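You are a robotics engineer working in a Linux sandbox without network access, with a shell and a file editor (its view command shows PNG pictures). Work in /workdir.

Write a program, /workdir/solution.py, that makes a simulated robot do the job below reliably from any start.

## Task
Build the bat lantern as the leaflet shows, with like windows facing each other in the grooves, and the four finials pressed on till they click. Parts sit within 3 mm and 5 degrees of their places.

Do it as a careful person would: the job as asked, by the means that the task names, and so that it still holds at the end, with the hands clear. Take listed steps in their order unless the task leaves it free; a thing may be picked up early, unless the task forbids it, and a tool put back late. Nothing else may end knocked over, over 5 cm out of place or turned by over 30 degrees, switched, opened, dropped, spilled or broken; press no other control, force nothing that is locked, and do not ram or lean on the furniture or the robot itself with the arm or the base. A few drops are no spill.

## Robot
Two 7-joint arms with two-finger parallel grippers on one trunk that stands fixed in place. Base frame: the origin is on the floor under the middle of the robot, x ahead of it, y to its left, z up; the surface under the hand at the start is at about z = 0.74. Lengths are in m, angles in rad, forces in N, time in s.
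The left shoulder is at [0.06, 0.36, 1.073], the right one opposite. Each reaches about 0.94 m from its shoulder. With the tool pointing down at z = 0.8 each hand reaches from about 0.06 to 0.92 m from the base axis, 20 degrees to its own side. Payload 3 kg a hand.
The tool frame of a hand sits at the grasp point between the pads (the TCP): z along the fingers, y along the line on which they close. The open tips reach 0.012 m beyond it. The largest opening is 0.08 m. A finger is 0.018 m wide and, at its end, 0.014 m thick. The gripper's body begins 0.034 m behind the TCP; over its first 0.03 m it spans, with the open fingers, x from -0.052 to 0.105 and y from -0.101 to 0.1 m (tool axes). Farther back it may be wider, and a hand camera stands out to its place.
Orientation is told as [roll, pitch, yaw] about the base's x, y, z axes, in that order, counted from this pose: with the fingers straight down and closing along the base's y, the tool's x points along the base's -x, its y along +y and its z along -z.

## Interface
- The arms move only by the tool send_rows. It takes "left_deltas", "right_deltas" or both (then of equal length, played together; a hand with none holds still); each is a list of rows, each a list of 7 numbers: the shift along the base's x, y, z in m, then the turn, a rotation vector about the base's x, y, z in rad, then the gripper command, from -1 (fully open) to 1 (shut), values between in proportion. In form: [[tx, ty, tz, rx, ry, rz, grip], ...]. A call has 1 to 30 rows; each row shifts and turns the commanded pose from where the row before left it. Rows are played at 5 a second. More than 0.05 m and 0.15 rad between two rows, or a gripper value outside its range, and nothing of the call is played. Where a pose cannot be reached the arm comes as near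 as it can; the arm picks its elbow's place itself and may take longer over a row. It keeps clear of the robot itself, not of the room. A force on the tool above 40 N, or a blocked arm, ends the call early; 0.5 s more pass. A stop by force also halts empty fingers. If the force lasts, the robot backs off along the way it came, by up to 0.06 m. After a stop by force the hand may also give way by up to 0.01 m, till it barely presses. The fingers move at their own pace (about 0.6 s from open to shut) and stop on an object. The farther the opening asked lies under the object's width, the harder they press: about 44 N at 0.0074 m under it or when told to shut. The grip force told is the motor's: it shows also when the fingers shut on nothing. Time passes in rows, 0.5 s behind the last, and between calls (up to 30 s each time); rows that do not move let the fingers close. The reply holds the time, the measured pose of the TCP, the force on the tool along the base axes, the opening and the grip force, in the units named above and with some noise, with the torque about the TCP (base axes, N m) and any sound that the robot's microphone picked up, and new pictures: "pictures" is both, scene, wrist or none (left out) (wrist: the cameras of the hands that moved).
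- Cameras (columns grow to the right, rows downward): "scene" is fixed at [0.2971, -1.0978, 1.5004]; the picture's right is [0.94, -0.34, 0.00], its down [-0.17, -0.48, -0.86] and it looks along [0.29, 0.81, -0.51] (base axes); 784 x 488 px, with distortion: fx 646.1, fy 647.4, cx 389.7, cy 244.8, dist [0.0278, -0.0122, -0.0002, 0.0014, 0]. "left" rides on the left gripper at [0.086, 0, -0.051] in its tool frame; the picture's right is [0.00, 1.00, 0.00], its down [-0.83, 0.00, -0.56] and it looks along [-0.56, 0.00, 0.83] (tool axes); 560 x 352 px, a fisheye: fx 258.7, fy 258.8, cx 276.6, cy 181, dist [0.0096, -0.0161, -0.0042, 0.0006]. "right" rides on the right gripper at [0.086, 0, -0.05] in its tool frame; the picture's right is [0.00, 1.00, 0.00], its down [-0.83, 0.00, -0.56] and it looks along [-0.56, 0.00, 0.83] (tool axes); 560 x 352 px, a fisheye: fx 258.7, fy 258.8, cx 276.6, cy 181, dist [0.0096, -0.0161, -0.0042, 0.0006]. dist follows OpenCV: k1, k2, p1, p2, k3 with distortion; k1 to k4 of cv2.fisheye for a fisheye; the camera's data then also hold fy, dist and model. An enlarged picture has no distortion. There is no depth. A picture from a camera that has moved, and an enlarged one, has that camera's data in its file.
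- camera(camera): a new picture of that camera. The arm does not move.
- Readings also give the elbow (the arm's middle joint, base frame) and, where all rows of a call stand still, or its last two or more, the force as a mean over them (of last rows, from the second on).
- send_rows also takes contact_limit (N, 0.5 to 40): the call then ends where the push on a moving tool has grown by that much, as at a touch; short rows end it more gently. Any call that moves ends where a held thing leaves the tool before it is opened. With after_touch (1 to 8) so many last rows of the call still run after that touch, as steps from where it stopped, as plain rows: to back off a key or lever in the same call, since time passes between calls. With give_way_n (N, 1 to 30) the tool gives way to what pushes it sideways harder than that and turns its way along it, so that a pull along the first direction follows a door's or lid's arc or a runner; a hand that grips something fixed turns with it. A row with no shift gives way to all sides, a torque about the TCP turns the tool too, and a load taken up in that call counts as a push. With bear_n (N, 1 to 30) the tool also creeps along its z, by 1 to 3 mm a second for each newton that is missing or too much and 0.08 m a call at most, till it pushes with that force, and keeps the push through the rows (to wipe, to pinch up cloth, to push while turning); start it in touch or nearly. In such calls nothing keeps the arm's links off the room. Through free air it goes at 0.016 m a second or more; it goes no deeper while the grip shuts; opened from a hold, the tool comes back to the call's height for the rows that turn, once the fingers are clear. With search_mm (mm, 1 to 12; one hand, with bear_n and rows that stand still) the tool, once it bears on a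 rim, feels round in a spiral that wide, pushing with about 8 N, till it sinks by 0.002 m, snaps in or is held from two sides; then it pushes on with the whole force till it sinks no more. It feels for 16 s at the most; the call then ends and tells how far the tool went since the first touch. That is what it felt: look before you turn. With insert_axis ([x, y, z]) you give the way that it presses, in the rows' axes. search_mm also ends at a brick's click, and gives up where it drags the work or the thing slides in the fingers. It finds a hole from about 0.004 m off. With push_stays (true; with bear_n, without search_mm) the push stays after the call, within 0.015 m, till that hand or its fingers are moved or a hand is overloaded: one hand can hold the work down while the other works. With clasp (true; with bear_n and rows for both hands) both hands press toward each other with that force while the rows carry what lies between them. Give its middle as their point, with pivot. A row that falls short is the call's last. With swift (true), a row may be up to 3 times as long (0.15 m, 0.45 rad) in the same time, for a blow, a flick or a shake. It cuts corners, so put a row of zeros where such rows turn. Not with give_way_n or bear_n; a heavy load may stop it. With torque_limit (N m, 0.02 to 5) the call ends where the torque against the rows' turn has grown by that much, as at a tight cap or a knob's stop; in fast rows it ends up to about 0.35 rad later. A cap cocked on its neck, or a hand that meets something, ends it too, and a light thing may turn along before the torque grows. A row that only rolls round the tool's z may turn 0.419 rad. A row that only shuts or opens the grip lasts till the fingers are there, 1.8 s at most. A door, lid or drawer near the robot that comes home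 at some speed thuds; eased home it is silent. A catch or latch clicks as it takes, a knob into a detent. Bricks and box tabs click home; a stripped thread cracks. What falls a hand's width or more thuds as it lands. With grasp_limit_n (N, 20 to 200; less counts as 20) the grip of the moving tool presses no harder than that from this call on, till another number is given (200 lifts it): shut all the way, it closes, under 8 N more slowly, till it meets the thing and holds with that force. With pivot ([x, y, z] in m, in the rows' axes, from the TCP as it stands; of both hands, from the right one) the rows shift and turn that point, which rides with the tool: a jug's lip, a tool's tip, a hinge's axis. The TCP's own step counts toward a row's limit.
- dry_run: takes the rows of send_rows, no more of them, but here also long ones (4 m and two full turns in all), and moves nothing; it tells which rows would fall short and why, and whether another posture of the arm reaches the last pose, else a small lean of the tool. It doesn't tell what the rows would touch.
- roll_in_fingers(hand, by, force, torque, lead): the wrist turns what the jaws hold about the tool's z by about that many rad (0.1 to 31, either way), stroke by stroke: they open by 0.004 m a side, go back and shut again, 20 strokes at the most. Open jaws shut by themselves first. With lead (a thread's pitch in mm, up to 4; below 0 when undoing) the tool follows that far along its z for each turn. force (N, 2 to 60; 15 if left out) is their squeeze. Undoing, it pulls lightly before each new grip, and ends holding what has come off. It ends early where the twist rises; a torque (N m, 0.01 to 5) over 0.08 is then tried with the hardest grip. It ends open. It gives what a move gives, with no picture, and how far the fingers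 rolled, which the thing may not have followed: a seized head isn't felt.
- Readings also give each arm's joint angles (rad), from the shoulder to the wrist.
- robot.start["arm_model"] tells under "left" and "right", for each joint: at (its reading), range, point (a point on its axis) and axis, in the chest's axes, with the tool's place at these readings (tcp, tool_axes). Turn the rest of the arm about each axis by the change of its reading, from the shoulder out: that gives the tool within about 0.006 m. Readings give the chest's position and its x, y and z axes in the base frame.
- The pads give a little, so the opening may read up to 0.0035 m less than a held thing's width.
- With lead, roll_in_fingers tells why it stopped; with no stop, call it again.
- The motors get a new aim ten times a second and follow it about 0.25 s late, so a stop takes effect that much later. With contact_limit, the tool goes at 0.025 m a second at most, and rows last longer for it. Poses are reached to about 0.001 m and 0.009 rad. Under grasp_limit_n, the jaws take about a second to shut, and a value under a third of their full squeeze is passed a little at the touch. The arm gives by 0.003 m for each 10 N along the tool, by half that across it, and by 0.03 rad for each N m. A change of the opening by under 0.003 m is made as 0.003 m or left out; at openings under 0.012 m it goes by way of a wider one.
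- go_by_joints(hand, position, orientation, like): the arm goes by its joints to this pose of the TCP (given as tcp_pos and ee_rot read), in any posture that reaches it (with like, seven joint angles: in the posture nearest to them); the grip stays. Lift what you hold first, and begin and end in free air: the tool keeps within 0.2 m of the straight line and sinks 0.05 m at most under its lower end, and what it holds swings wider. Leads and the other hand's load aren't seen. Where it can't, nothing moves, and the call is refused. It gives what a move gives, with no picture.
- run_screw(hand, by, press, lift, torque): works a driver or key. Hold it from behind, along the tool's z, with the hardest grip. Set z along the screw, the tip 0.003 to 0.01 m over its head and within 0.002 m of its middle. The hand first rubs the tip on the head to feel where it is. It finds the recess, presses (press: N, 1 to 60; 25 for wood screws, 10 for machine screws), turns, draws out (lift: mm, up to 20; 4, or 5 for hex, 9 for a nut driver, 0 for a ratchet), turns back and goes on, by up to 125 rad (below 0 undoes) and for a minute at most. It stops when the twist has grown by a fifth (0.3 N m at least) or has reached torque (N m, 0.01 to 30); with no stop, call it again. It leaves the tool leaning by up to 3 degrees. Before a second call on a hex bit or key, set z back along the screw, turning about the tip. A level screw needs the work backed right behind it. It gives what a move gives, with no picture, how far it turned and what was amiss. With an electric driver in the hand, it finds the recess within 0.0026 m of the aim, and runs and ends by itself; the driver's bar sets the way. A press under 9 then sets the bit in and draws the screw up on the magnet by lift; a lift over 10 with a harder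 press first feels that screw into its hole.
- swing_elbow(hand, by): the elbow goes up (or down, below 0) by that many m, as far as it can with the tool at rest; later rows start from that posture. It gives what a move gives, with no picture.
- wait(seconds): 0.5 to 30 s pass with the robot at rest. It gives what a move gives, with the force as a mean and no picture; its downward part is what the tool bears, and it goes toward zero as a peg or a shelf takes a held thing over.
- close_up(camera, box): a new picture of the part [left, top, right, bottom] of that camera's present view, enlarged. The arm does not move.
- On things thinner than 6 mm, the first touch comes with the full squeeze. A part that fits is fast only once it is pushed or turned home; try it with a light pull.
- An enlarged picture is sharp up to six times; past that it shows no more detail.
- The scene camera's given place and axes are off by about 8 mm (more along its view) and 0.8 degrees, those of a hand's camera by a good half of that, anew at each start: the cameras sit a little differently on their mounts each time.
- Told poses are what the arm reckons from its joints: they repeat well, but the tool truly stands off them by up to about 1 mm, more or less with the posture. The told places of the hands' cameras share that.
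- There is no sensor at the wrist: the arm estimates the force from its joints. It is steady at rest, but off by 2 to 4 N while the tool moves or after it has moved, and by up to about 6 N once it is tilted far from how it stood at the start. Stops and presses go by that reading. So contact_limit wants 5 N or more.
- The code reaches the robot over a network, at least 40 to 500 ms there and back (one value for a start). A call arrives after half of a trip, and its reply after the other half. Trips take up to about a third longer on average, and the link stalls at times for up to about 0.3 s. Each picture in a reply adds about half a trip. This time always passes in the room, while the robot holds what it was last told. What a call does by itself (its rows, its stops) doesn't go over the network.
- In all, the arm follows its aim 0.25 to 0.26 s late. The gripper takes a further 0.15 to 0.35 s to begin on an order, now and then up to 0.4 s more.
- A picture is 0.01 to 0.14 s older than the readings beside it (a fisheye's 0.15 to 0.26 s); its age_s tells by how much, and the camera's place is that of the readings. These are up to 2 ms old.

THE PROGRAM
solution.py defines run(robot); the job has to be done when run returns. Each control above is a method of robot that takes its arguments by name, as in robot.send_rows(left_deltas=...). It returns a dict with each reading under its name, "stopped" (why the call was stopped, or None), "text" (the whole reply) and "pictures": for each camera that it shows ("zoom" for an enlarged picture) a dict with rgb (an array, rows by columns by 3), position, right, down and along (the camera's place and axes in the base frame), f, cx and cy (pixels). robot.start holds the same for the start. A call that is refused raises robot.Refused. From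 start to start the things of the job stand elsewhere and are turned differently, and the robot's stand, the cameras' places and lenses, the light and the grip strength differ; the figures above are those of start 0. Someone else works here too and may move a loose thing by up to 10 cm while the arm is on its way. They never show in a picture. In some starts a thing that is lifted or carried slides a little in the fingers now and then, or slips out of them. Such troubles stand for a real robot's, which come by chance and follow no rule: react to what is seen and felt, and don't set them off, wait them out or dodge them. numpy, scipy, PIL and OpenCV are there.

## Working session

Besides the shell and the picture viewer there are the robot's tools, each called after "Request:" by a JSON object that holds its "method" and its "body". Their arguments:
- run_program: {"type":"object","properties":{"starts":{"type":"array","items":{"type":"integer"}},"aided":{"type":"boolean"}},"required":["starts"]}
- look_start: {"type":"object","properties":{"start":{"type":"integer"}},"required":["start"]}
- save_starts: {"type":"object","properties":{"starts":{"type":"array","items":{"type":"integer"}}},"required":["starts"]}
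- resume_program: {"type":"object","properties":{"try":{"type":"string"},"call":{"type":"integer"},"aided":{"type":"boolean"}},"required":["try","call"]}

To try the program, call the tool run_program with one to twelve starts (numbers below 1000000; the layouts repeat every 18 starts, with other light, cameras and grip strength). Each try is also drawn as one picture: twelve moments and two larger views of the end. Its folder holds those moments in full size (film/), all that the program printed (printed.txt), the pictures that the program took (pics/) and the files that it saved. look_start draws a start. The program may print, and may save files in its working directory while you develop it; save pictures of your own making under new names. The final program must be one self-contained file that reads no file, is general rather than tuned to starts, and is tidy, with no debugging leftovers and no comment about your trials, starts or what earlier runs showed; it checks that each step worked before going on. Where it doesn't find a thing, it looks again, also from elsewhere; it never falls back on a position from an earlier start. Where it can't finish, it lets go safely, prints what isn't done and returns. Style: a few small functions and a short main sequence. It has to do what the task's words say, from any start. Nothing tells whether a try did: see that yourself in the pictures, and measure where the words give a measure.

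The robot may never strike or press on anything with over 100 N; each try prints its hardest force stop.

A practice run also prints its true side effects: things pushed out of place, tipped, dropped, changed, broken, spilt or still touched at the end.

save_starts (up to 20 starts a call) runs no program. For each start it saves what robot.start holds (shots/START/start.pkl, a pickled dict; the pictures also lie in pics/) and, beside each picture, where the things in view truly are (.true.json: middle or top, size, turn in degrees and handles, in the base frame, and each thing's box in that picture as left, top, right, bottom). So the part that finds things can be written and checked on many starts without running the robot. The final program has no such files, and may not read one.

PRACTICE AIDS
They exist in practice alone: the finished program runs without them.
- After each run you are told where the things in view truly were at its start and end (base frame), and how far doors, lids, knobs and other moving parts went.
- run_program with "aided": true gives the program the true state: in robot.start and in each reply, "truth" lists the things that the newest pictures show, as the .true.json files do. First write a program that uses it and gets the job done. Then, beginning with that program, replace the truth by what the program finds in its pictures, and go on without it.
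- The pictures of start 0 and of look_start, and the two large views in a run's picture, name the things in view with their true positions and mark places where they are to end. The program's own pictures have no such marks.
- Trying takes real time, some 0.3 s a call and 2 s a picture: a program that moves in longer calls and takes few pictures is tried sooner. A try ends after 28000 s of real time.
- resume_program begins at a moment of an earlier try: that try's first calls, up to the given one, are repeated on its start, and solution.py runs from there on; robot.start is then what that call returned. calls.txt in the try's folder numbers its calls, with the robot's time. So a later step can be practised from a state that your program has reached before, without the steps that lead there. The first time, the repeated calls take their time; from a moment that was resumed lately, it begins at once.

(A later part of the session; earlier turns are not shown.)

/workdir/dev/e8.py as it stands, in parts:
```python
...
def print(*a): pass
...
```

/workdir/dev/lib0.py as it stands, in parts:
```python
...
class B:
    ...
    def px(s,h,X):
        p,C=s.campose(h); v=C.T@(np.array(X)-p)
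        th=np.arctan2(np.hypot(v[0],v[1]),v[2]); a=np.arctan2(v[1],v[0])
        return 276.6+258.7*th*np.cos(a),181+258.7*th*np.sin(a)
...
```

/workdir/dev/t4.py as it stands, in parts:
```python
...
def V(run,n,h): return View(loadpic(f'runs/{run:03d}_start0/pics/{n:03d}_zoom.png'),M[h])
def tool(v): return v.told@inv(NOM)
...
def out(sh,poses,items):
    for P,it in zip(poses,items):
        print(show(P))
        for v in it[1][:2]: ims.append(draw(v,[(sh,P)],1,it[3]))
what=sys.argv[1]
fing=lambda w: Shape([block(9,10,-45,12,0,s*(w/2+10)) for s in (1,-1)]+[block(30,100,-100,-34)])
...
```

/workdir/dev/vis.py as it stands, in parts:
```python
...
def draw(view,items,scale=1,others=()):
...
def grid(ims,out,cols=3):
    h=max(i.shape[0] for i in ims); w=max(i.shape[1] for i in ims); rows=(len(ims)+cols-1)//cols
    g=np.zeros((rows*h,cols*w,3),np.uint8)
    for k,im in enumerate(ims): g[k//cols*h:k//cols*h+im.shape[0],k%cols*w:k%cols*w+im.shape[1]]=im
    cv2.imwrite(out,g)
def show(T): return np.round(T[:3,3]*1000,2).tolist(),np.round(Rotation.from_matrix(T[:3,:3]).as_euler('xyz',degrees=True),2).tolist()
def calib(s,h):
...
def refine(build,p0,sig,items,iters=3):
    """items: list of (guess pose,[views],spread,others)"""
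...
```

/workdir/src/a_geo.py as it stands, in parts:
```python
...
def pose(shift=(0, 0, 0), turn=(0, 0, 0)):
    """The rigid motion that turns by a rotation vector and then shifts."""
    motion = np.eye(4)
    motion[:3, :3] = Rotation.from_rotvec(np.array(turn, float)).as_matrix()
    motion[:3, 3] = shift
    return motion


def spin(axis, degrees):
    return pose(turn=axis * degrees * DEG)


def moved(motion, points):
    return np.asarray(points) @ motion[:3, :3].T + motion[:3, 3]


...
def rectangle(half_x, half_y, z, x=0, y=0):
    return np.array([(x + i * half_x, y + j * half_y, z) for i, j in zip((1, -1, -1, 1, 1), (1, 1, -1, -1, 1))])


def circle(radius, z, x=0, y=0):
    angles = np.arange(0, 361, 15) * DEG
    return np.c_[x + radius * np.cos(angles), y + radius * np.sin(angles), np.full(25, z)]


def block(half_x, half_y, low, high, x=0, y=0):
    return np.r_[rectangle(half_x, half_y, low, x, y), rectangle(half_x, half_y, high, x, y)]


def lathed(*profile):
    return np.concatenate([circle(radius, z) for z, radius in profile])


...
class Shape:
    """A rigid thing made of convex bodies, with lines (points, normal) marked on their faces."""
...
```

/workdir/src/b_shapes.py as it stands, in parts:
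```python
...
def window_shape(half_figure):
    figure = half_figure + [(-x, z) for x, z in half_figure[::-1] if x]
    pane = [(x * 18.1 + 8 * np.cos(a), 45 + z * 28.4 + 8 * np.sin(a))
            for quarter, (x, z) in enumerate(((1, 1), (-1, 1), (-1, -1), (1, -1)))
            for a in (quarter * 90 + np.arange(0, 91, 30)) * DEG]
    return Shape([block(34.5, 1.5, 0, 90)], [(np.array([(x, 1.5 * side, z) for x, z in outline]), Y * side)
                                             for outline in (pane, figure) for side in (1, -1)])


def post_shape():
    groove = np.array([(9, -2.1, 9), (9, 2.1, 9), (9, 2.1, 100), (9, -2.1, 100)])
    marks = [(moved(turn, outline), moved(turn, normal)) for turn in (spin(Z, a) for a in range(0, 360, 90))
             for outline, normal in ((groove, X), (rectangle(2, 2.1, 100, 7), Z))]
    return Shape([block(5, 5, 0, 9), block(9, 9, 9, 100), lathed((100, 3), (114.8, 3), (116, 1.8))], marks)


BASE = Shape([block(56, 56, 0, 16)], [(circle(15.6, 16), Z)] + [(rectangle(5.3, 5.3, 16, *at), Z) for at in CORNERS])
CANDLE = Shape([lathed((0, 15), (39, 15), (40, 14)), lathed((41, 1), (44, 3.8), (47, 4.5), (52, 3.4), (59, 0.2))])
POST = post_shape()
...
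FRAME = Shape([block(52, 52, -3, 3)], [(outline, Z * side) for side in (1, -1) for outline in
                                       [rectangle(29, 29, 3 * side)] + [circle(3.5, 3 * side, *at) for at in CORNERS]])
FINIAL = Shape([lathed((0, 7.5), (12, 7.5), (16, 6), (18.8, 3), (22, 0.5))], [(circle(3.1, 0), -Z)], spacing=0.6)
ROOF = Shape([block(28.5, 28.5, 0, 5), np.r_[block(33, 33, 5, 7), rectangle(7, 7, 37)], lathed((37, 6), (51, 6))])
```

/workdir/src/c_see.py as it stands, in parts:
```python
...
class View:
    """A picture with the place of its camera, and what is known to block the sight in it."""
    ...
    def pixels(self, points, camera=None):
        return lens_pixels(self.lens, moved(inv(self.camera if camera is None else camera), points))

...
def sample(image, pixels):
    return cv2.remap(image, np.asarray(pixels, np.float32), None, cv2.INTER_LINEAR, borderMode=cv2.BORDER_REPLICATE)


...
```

View /workdir/pics/m.png

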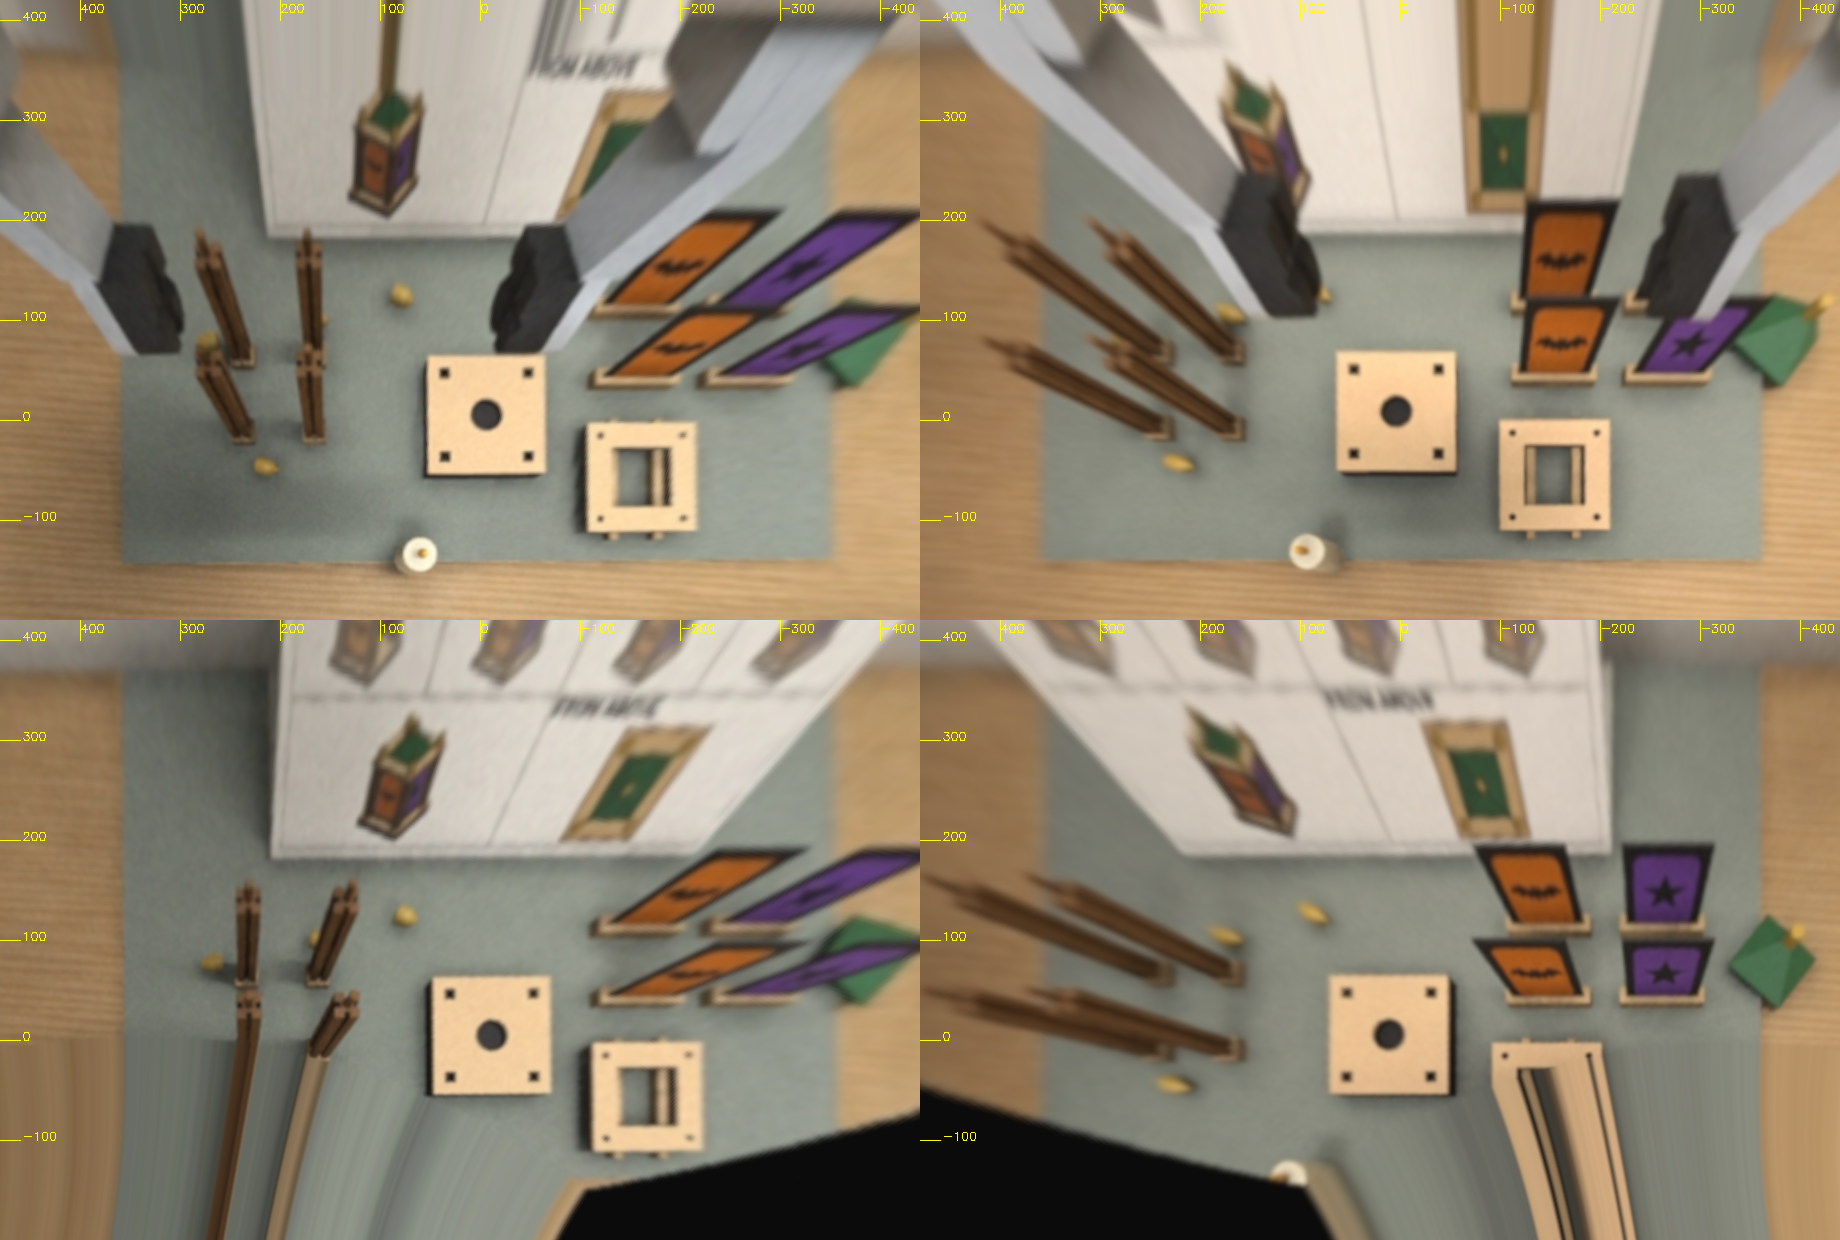

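```bash
cd /workdir; python3 - <<'E'
s=open('src/b_shapes.py').read()
s=s.replace("    return Shape([block(34.5, 1.5, 0, 90)], [(np.array([(x, 1.5 * side, z) for x, z in outline]), Y * side)\n                                             for outline in (pane, figure) for side in (1, -1)])",
"""    return Shape([block(34.5, 1.5, 0, 90)], [(np.array([(x, depth * side, z) for x, z in line + line[:1]]), Y * side)
                                             for line, depth in ((pane, 1.4), (figure, 1.4)) for side in (1, -1)])""")
s=s.replace("[(9, -2.1, 9), (9, 2.1, 9), (9, 2.1, 100), (9, -2.1, 100)]","[(9, y, z) for y, z in ((-2.1, 100.5), (-2.1, 9.5), (2.1, 9.5), (2.1, 100.5))]")
s=s.replace("rectangle(2, 2.1, 100, 7)","rectangle(2, 2.1, 100.5, 7)[:4]")
s=s.replace("block(5, 5, 0, 9), block(9, 9, 9, 100), lathed((100, 3), (114.8, 3), (116, 1.8))","block(5, 5, 0, 9.5), block(9, 9, 9.5, 100.5), lathed((100.5, 3), (114.5, 3), (116, 1.5))")
s=s.replace("lathed((0, 15), (39, 15), (40, 14)), lathed((41, 1), (44, 3.8), (47, 4.5), (52, 3.4), (59, 0.2))","lathed((0, 15), (38.5, 15), (40, 13.5)), lathed((39, 2), (43.5, 3.9), (46, 4.3), (52, 3.1), (59, 0.2))")
s=s.replace("circle(3.5, 3 * side","circle(3.4, 3 * side").replace("(16, 6), (18.8, 3), (22, 0.5))], [(circle(3.1, 0), -Z)]","(15.5, 6.1), (22, 0.5))], [(circle(3.3, 0), -Z)]")
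open('src/b_shapes.py','w').write(s)
E
cat > dev/t6.py <<'E'
exec(open('/workdir/dev/vis.py').read())
def toolof(p,r): return pose(p,Rotation.from_euler('xyz',r).as_rotvec())@spin(Y,180)
def tips(w,yb,xb,zb,yc,xc,zc,yd,zd):
    marks=[]
    for s in (1,-1):
        f=lambda pts: np.array([(x,s*(w/2+y),z) for x,y,z in pts])
        marks+=[(f([(xb,2,zb),(xb,yb,zb),(xc,yc,zc)]),X),(f([(xc-1,yd,zd),(-xc,yd,zd),(-xc,2,zd)]),-Z)]
    return Shape([],marks,spacing=0.3)
items=[]; Ts=[]
for s in (0,1,5,6):
    d=pickle.load(open(f'runs/010_start{s}/data.pkl','rb')); st=pickle.load(open(f'shots/{s}/start.pkl','rb'))
    for h in ('left','right'):
        M=calib(s,h)[0]; K=inv(toolof(st[h+'_tcp_pos'],st[h+'_ee_rot']))@View(st['pictures'][h]).told
        vs=[View(e['pic'],M) for e in d['log'] if e['tag']=='open' and e['hand']==h]
        for v in vs: v.camera=K@M
        items.append((np.eye(4),vs,(3,3,3,0.15,0.15,0.15),[]))
p0=[7.3,7.8,12,7.2,8.7,-4,5.8,-4.3]
sh=tips(79.9,*p0)
for it in items:
    P,sc=fit(sh,*it); print(show(P),round(sc,2))
p,poses=refine(lambda *p: tips(79.9,*p),p0,1.5,items,3)
print([show(P) for P in poses]); print(np.mean([P[:3,3] for P in poses],0)*1000,np.std([P[:3,3] for P in poses],0)*1000)
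grid([draw(v,[(tips(79.9,*p),P)]) for P,it in list(zip(poses,items))[:3] for v in it[1]],'pics/m.png')
E
python3 dev/t6.py
```

```text
([4.81, -0.54, -2.83], [-0.14, 0.11, -0.22]) 0.75
([4.15, -0.51, -5.01], [0.11, 0.15, 0.18]) 0.73
([4.14, -0.49, -3.88], [-0.03, 0.17, -0.05]) 0.69
([5.11, 0.14, -4.79], [0.07, 0.12, 0.24]) 0.71
([4.42, 0.06, -3.94], [0.02, 0.06, -0.06]) 0.72
([4.26, 0.86, -5.62], [-0.05, 0.05, -0.09]) 0.81
([3.75, -0.43, -3.25], [-0.3, 0.05, -0.26]) 0.65
([5.04, -0.43, -5.04], [0.08, 0.14, 0.12]) 0.71
[ 7.8   6.91 11.74  7.19  8.06 -3.99  5.82 -4.09] med 0.26
[ 7.75  6.95 11.7   7.1   8.1  -3.99  5.83 -4.03] med 0.2
[ 7.69  7.1  11.67  7.16  8.01 -4.    5.8  -3.99] med 0.18
[([5.34, -0.62, -3.14], [-0.21, -0.09, -0.42]), ([4.59, -0.5, -5.31], [0.11, 0.21, 0.09]), ([4.58, -0.5, -4.21], [-0.03, 0.0, -0.09]), ([5.53, 0.24, -5.11], [0.2, 0.01, 0.4]), ([4.78, -0.11, -4.25], [-0.18, 0.03, -0.26]), ([4.64, 0.91, -5.93], [0.04, -0.13, -0.11]), ([4.3, -0.38, -3.55], [-0.23, 0.16, -0.18]), ([5.47, -0.38, -5.35], [0.14, -0.02, 0.24])]
[ 4.90500154 -0.16629834 -4.60850298] [0.44214508 0.47841645 0.90800151]
```

```bash
cd /workdir; sed -i 's/^p0=.*/p0=[10.4,7.6,12.2,10.1,8.7,-4.0,8.7,-4.1]/; s/(3,3,3,0.15,0.15,0.15)/(1,1,1,0.15,0.15,0.15)/' dev/t6.py; python3 dev/t6.py
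```

```text
([0.41, -0.58, -0.2], [-0.02, -0.0, -0.16]) 0.9
([-0.6, -0.34, -2.75], [0.05, 0.18, 0.17]) 0.91
([-0.32, -0.16, -1.14], [0.06, 0.06, 0.05]) 0.9
([0.65, -0.18, -2.03], [-0.02, -0.0, 0.09]) 0.96
([0.02, 0.16, -1.38], [-0.0, -0.01, -0.03]) 0.93
([-0.4, 0.42, -2.9], [-0.06, -0.09, -0.25]) 0.99
([-0.18, -0.37, -1.18], [-0.1, 0.02, -0.04]) 0.82
([0.25, -0.64, -2.24], [-0.03, -0.03, 0.01]) 0.97
[10.66  7.3  12.41  9.91  8.61 -3.98  8.63 -4.22] med 0.27
[10.73  7.18 12.44  9.87  8.63 -3.97  8.62 -4.28] med 0.22
[10.7   7.23 12.4   9.9   8.58 -3.98  8.6  -4.31] med 0.22
[([0.5, -0.69, -0.1], [-0.16, -0.1, -0.34]), ([-0.54, -0.35, -2.62], [0.05, 0.23, -0.04]), ([-0.23, -0.24, -1.04], [-0.03, -0.01, -0.08]), ([0.7, -0.02, -1.92], [0.17, -0.01, 0.35]), ([0.07, 0.02, -1.27], [-0.15, 0.01, -0.23]), ([-0.3, 0.45, -2.81], [-0.04, -0.32, -0.22]), ([-0.2, -0.47, -1.05], [-0.19, 0.23, -0.12]), ([0.29, -0.52, -2.14], [0.12, -0.04, 0.19])]
[ 0.0365557  -0.22596651 -1.61852247] [0.40396586 0.34356222 0.85397361]
```

View /workdir/pics/m.png

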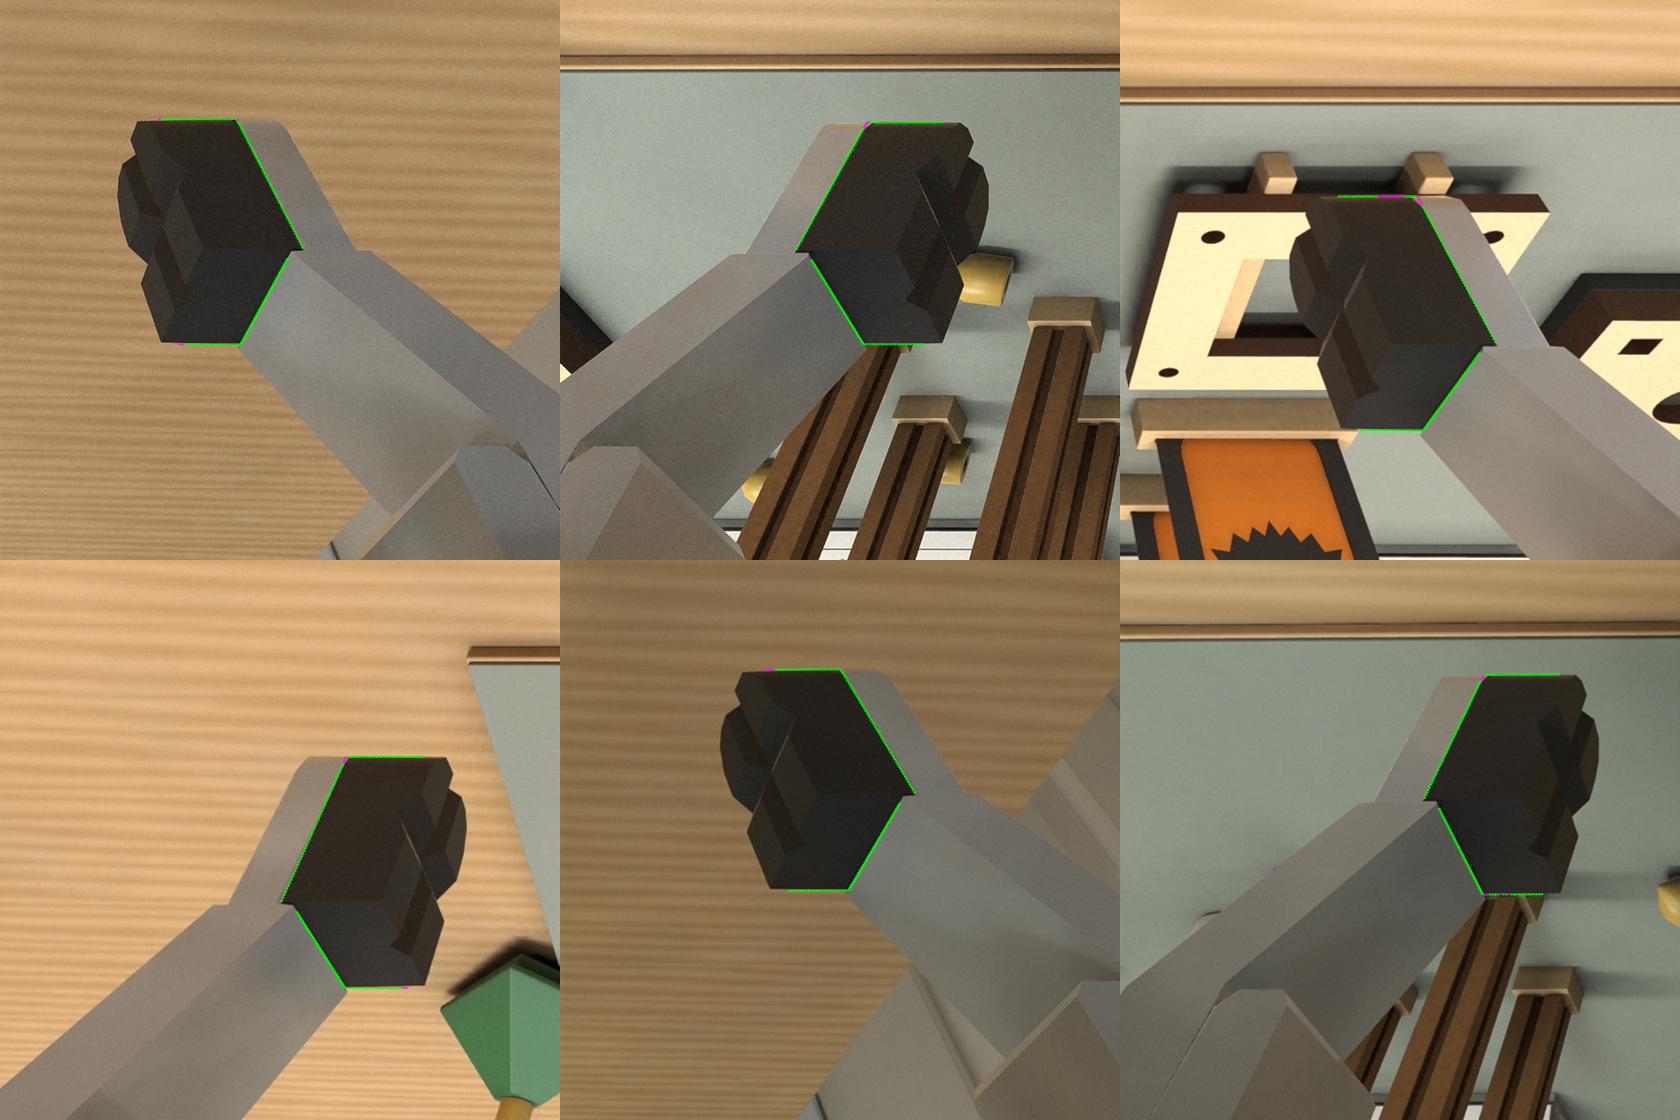

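```bash
cd /workdir; cat > dev/t7.py <<'E'
exec(open('/workdir/dev/vis.py').read())
import collections
st=collections.defaultdict(list)
def feat(l): l=np.log(l); return np.stack([l[...,0]-l[...,1],l[...,1]-l[...,2],l[...,1]],-1)
for s in (0,1,5,6,9,13,16):
    d=pickle.load(open(f'runs/007_start{s}/data.pkl','rb'))
    t=[t for t in d['truth'] if t['name']=='lantern base'][0]
    B=pose(np.array(t['centre'])-[0,0,0.008],Z*(t['yaw']+90)*DEG)
    for h in ('left','right'):
        M=calib(s,h)[0]; line=[]
        for e in d['log']:
            if e['tag']!='over' or e['hand']!=h: continue
            v=View(e['pic'],M); F=feat(v.light).astype(np.float32)
            def at(P):
                P=np.atleast_2d(P); px=v.pixels(P); m=(px[:,1]>20)&(px[:,1]<240)&(abs(px[:,0]-277)<230)
                return sample(F,px[m][None])[0] if m.any() else np.zeros((0,3))
            g=np.stack(np.meshgrid(np.arange(-130,100,10),np.arange(-340,340,10),[0]),-1).reshape(-1,3)*MM
            mat=np.median(at(moved(B,g)),0); line.append(np.round(mat,2))
            g=np.stack(np.meshgrid(np.arange(-300,-150,10),np.arange(-340,340,10),[-6]),-1).reshape(-1,3)*MM
            w=at(moved(B,g))-mat; st['wood']+=list(w[::10]); st['mat']+=list((at(moved(B,g+[0.165,0,0.006]))-mat)[::10])
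            for t in d['truth']:
                c=np.array(t['centre']); n=t['name']
                off={'lantern base':[[.03,0,.008],[0,.03,.008]],'top frame':[[.04,0,.003],[0,.04,.003]],'pillar candle':[[-.009,0,.011],[-.014,0,-.01]],'lantern roof':[[-.015,0,0],[0,.015,0]],'bat window':[[0,0,.025]],'star window':[[0,.018,.025]],'grooved post':[[-.009,.006,.02]]}.get(n,[[0,0,0]])
                st[n]+=list(at(c+off)-mat)
        print(s,h,*line)
for k,a in st.items():
    a=np.array(a); print(f'{k:14s}',len(a),*[np.round(np.percentile(a[:,i],[3,15,50,85,97]),2) for i in range(3)])
E
python3 dev/t7.py
```

```text
0 left [-0.08  0.19 -1.15] [-0.07  0.19 -1.34]
0 right [-0.02  0.23 -1.61] [-0.03  0.22 -1.28]
1 left [-0.12  0.24 -1.6 ] [-0.11  0.25 -1.58]
1 right [-0.14  0.21 -1.47] [-0.15  0.21 -1.52]
5 left [-0.03  0.3  -1.2 ] [-0.03  0.31 -1.6 ]
5 right [-0.04  0.3  -1.58] [-0.05  0.31 -1.8 ]
6 left [-0.14  0.21 -1.01] [-0.13  0.22 -1.54]
6 right [ 0.23  0.43 -1.7 ] [ 0.22  0.43 -1.97]
9 left [-0.13  0.31 -1.02] [-0.13  0.31 -1.07]
9 right [ 0.02  0.28 -1.85] [ 0.01  0.28 -1.96]
13 left [-0.   0.3 -1.3] [ 0.    0.31 -1.38]
13 right [-0.03  0.29 -1.04] [-0.04  0.29 -1.32]
16 left [-0.11  0.22 -1.71] [-0.1   0.22 -1.84]
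16 right [-0.06  0.26 -1.65] [-0.07  0.26 -1.69]
wood           1751 [0.45 0.47 0.49 0.52 0.55] [0.41 0.45 0.51 0.56 0.61] [-0.2   0.04  0.27  0.46  0.61]
mat            2150 [-0.05 -0.02 -0.    0.36  0.47] [-0.04 -0.02 -0.    0.34  0.59] [-1.52 -0.51  0.01  0.4   0.94]
lantern base   38 [0.29 0.35 0.44 0.47 0.47] [0.35 0.37 0.38 0.4  0.43] [0.61 0.81 0.89 0.96 1.04]
pillar candle  26 [0.14 0.16 0.2  0.4  0.86] [0.07 0.11 0.17 0.4  0.94] [-2.29 -0.81  0.21  1.06  1.26]
grooved post   31 [0.36 0.56 0.82 0.87 0.96] [0.25 0.41 0.85 0.94 1.04] [-2.76 -2.22 -1.93 -1.48 -0.99]
bat window     4 [1.33 1.35 1.37 1.42 1.45] [1.77 1.88 2.14 2.25 2.26] [-0.82 -0.79 -0.75 -0.7  -0.68]
star window    4 [0.92 0.95 1.03 1.07 1.07] [-1.79 -1.79 -1.7  -1.57 -1.54] [-1.72 -1.71 -1.66 -1.61 -1.61]
top frame      40 [0.3  0.39 0.43 0.46 0.48] [0.34 0.35 0.37 0.41 0.44] [0.42 0.7  0.91 1.03 1.12]
lantern roof   21 [-1.08 -1.03 -0.98 -0.9  -0.38] [0.59 0.6  0.73 0.77 0.93] [-1.   -0.82 -0.47 -0.33  0.06]
finial         43 [0.45 0.47 0.49 0.52 0.69] [0.99 1.05 1.15 1.3  1.38] [-0.69 -0.21  0.14  0.41  0.63]
```

```bash
cd /workdir; cat > dev/t8.py <<'E'
sys_argv=None
s=open('/workdir/dev/t4.py').read(); exec(s[:s.index("what=sys.argv")])
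fing=lambda w: Shape([block(9,10,-45,12,0,s*(w/2+10)) for s in (1,-1)]+[block(30,100,-100,-34)])
def build(pl,ph,e,tw,th,kr): return Shape([block(pl, pl, 0, ph), np.r_[block(33, 33, ph, ph+e), rectangle(tw, tw, th)], lathed((th, kr), (51, kr))])
G=pose([0.735,-0.401,0.7445])@spin(Z,-38)
items=[(G,[V(3,39,'right')],(3,3,2,6,6,3),[])]
v=V(5,86,'right'); T=tool(v); G=pose(T[:3,3]-[0,0,0.052])
items.append((G,[V(5,85,'left')],(4,3,3,5,5,5),[(fing(12),T)])); items.append((G,[v],(4,2,2,5,5,5),[(fing(12),T)]))
for s in (1,6,9):
    d=pickle.load(open(f'runs/007_start{s}/data.pkl','rb')); t=[t for t in d['truth'] if t['name']=='lantern roof'][0]
    e=[e for e in d['log'] if e['tag']=='lantern roof'][0]
    items.append((pose(np.array(t['centre'])-[0,0,0.0255])@spin(Z,t['yaw']),[View(e['pic'],calib(s,'right')[0])],(2,2,1,4,4,2),[]))
p,poses=refine(build,[28.5,5,2,6.5,37,6],1.5,items,4); out(build(*p),poses,items)
def board(sw,sh,tl,tw,th,rl,rw,ry,rh):
    return Shape([block(sw,sw,0,sh,x,y) for x in (-10,65) for y in (165,235)]+[block(tw,tl,0,th,x,y) for x in (40,110) for y in (-150,-260)]+[block(rl,rw,0,rh,-60,-150+y) for y in (ry,-ry)])
B=pose([0.66,-0.03,0.746])
oth=[(POST,B@pose([x*MM,y*MM,0])) for x in (-10,65) for y in (165,235)]+[(BAT,B@pose([x*MM,y*MM,0])@spin(Z,90)) for x in (40,110) for y in (-150,-260)]+[(FRAME,B@pose([-.06,-.15,.012]))]
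items=[(B,[V(3,n,h)],(1.5,1.5,1,.1,.1,.3),oth) for n,h in ((10,'left'),(14,'left'),(30,'right'),(32,'right'),(33,'right'))]
p,poses=refine(board,[12,9,41,7,10,60,4,21,9],1.5,items,3); out(board(*p),poses[1::2],items[1::2])
grid([cv2.resize(i,(420,420),interpolation=cv2.INTER_AREA) for i in ims],'pics/m.png',4)
E
python3 dev/t8.py; python3 - <<'E'
import json
for s in range(18):
    T=json.load(open(f'/workdir/shots/{s}/pics/000_scene.true.json'))['things']
    b=[t for t in T if t['name']=='lantern base'][0]
    rel=lambda t:(round((t['centre'][0]-b['centre'][0])*1000),round((t['centre'][1]-b['centre'][1])*1000))
    print(s,b['centre'][:2],b['yaw']+90,*[t['name'].split()[-1][:3]+str(rel(t)).replace(' ','') for t in T if t['name'] in('pillar candle','lantern roof','finial')])
E
```

```text
[28.4   5.63  2.1   6.57 37.29  6.17] med 0.61
[28.51  5.7   2.53  6.6  37.55  6.34] med 0.49
[28.6   5.73  2.79  6.64 37.72  6.4 ] med 0.4
[28.7   5.71  2.98  6.68 37.77  6.43] med 0.38
([733.94, -397.22, 745.31], [5.82, 3.9, -37.89])
([498.17, -61.4, 925.3], [4.85, 2.15, 2.85])
([501.06, -59.14, 928.18], [1.24, 1.98, 2.77])
([524.55, -382.32, 745.69], [-0.09, -0.47, -5.47])
([511.4, -222.23, 746.31], [0.39, 0.09, -109.59])
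([398.79, -353.27, 745.9], [-2.65, -0.67, 79.33])
[11.67  8.99 40.78  7.81 11.95 58.86  3.9  21.96  9.17] med 0.42
[11.27  9.02 40.74  7.86 12.04 58.88  3.79 22.12  9.08] med 0.35
[11.2   9.07 40.74  7.89 12.02 58.88  3.8  22.11  9.04] med 0.32
([659.81, -30.25, 745.26], [-0.16, 0.1, 0.4])
([659.73, -30.03, 746.43], [-0.14, 0.14, 0.05])
0 [0.66, -0.03] 0.0 can(-136,71) roo(75,-371) fin(76,270) fin(120,77) fin(98,161) fin(-46,211)
1 [0.66, -0.08] 0.0 can(23,123) roo(-134,-302) fin(45,320) fin(-12,301) fin(-155,-14) fin(116,-42)
2 [0.657, -0.065] -7.0 can(-94,68) roo(53,-375) fin(47,121) fin(6,83) fin(119,87) fin(97,-91)
3 [0.76, 0.07] 0.0 can(111,266) roo(43,-358) fin(57,202) fin(-150,207) fin(-118,269) fin(12,200)
4 [0.66, -0.08] 0.0 can(-120,134) roo(-22,-290) fin(152,126) fin(25,387) fin(-132,62) fin(43,307)
5 [0.696, 0.019] 0.0 can(-93,377) roo(-56,-352) fin(101,152) fin(-93,251) fin(96,241) fin(-27,339)
6 [0.626, 0.048] -3.0 can(56,291) roo(-113,-269) fin(-79,-10) fin(122,228) fin(-114,-7) fin(-33,310)
7 [0.654, -0.01] 3.0 can(-3,111) roo(17,-364) fin(33,282) fin(81,95) fin(18,334) fin(110,319)
8 [0.634, 0.028] 2.0 can(97,57) roo(-105,-291) fin(138,249) fin(14,121) fin(-103,-77) fin(-97,279)
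9 [0.589, -0.114] -7.0 can(115,313) roo(-188,-240) fin(-72,106) fin(173,212) fin(78,-53) fin(56,351)
10 [0.66, -0.03] 0.0 can(107,27) roo(-104,-277) fin(-156,211) fin(8,111) fin(102,218) fin(-81,-47)
11 [0.731, -0.053] -3.0 can(-120,142) roo(-7,-377) fin(41,79) fin(100,338) fin(102,43) fin(-50,285)
12 [0.671, -0.012] 0.0 can(-101,157) roo(-55,-365) fin(99,42) fin(-31,289) fin(130,104) fin(60,82)
13 [0.708, -0.058] 0.0 can(114,11) roo(-6,-272) fin(-108,282) fin(101,71) fin(19,340) fin(115,275)
14 [0.645, -0.008] 0.0 can(-123,325) roo(-105,-277) fin(91,199) fin(64,96) fin(66,330) fin(-5,106)
15 [0.712, -0.013] 1.0 can(31,287) roo(-123,-322) fin(119,188) fin(-135,331) fin(-89,268) fin(-84,312)
16 [0.66, -0.13] 0.0 can(-183,66) roo(-33,-317) fin(145,85) fin(67,93) fin(5,352) fin(-122,-43)
17 [0.66, -0.012] -2.0 can(122,-74) roo(-137,-330) fin(26,155) fin(-145,216) fin(131,59) fin(-93,48)
```

View /workdir/pics/m.png

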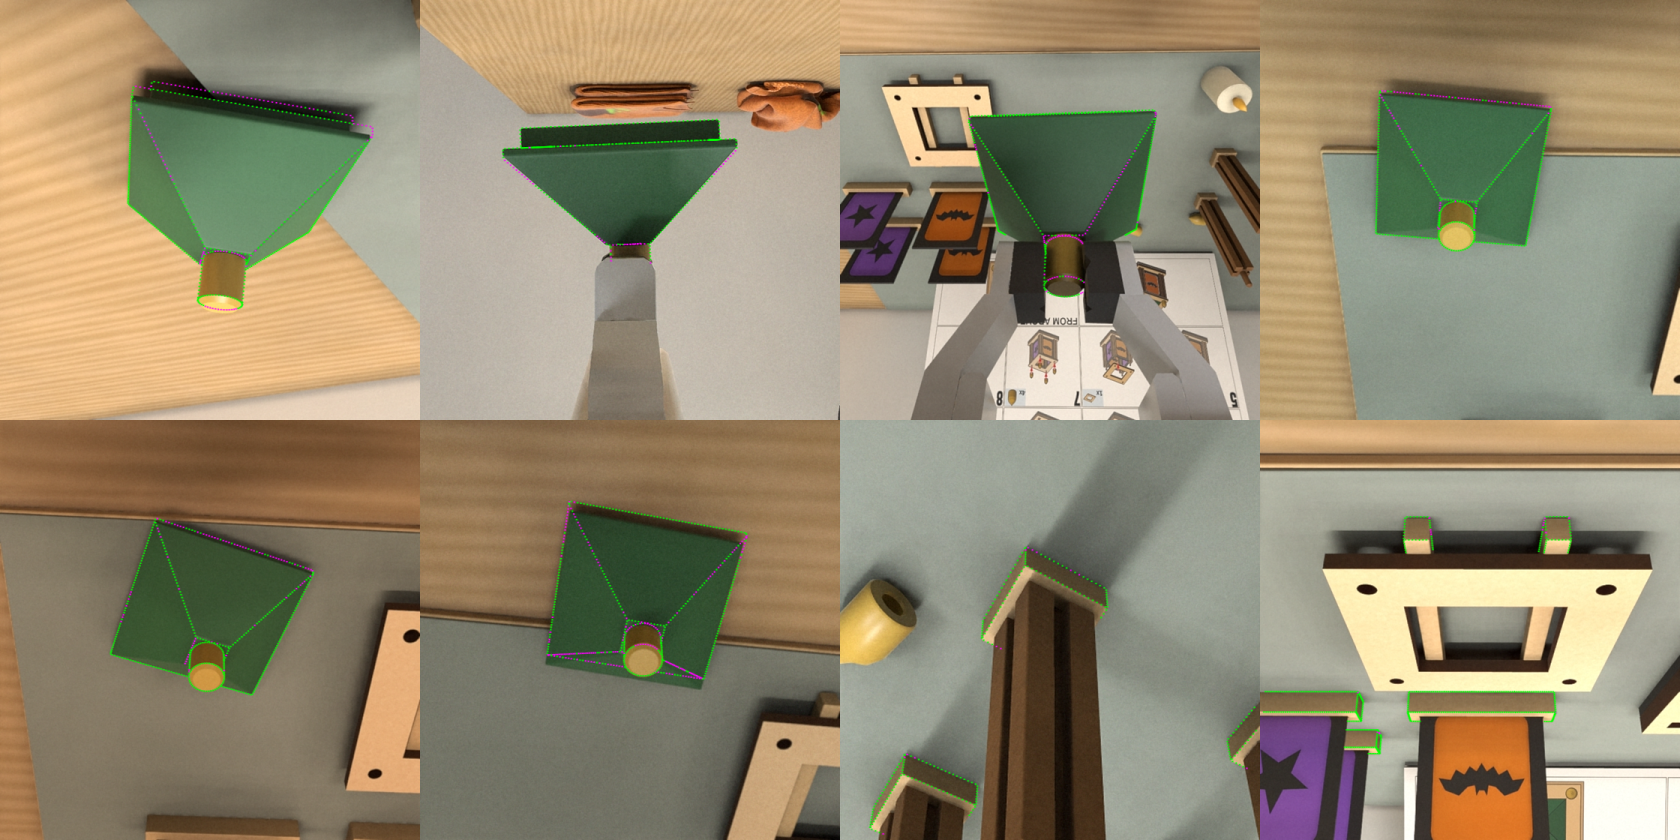

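```bash
cd /workdir; cat > dev/t8.py <<'E'
s=open('/workdir/dev/t4.py').read(); exec(s[:s.index("what=sys.argv")])
fing=lambda w: Shape([block(9,10,-45,12,0,s*(w/2+10)) for s in (1,-1)]+[block(30,100,-100,-34)])
def build(pl,ph,e,tw,th,kr,ch): return Shape([block(pl, pl, 0, ph), np.r_[block(33, 33, ph, ph+e), rectangle(tw, tw, th)], lathed((th, kr), (51-ch, kr),(51,kr-ch))])
items=[]
v=V(5,86,'right'); T=tool(v); G=pose(T[:3,3]-[0,0,0.052])
items.append((pose([0.498,-0.0614,0.9253])@spin(Z,3)@spin(Y,2)@spin(X,2),[V(5,85,'left')],(2,2,2,2,2,2),[(fing(12),T)])); items.append((G,[v],(4,2,2,5,5,5),[(fing(12),T)]))
for s in (1,6,5,13,16,0):
    d=pickle.load(open(f'runs/007_start{s}/data.pkl','rb')); t=[t for t in d['truth'] if t['name']=='lantern roof'][0]
    e=[e for e in d['log'] if e['tag']=='lantern roof'][0]; print(t)
    k=0.2 if t['tilt']==0 else 6
    items.append((pose(np.array(t['centre'])-[0,0,0.0255])@spin(Z,t['yaw']),[View(e['pic'],calib(s,'right')[0])],(2,2,1.5,k,k,2),[]))
p,poses=refine(build,[28.5,5,2,6.3,37,6,1],2,items,4); out(build(*p),poses,items)
grid([i[80:480,80:480] for i in ims],'pics/m.png',4)
E
python3 dev/t8.py
```

```text
{'name': 'lantern roof', 'centre': [0.526, -0.382, 0.771], 'size': [0.066, 0.066, 0.051], 'yaw': -5.0, 'tilt': 0, 'foot_top_z': [0.746, 0.797]}
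{'name': 'lantern roof', 'centre': [0.513, -0.221, 0.771], 'size': [0.066, 0.066, 0.051], 'yaw': -110.0, 'tilt': 0, 'foot_top_z': [0.746, 0.797]}
{'name': 'lantern roof', 'centre': [0.64, -0.333, 0.771], 'size': [0.066, 0.066, 0.051], 'yaw': -54.0, 'tilt': 0, 'foot_top_z': [0.746, 0.797]}
{'name': 'lantern roof', 'centre': [0.702, -0.33, 0.771], 'size': [0.066, 0.066, 0.051], 'yaw': 92.0, 'tilt': 0, 'foot_top_z': [0.746, 0.797]}
{'name': 'lantern roof', 'centre': [0.627, -0.447, 0.771], 'size': [0.066, 0.066, 0.051], 'yaw': -127.0, 'tilt': 0, 'foot_top_z': [0.746, 0.797]}
{'name': 'lantern roof', 'centre': [0.735, -0.401, 0.77], 'size': [0.066, 0.066, 0.051], 'yaw': -38.0, 'tilt': 7, 'foot_top_z': [0.739, 0.801]}
[28.01  5.96  1.24  6.38 35.79  6.39  2.44] med 0.39
[27.76  6.01  0.81  6.45 35.14  6.52  3.15] med 0.36
[27.58  5.96  0.62  6.53 34.79  6.52  3.4 ] med 0.3
[27.52  5.96  0.53  6.58 34.65  6.51  3.48] med 0.29
([498.4, -52.04, 928.45], [0.33, 2.19, 2.64])
([499.28, -59.29, 931.24], [1.24, 1.85, 2.69])
([524.96, -382.35, 747.65], [-0.15, 0.32, -5.41])
([511.77, -222.36, 748.38], [-0.36, -0.31, -109.59])
([641.32, -331.81, 748.21], [-0.13, 0.32, -53.86])
([702.88, -329.79, 748.11], [0.33, 0.04, 92.2])
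([627.71, -445.56, 749.09], [-0.4, -0.21, -127.09])
([735.23, -398.54, 747.59], [5.28, 4.76, -37.85])
```

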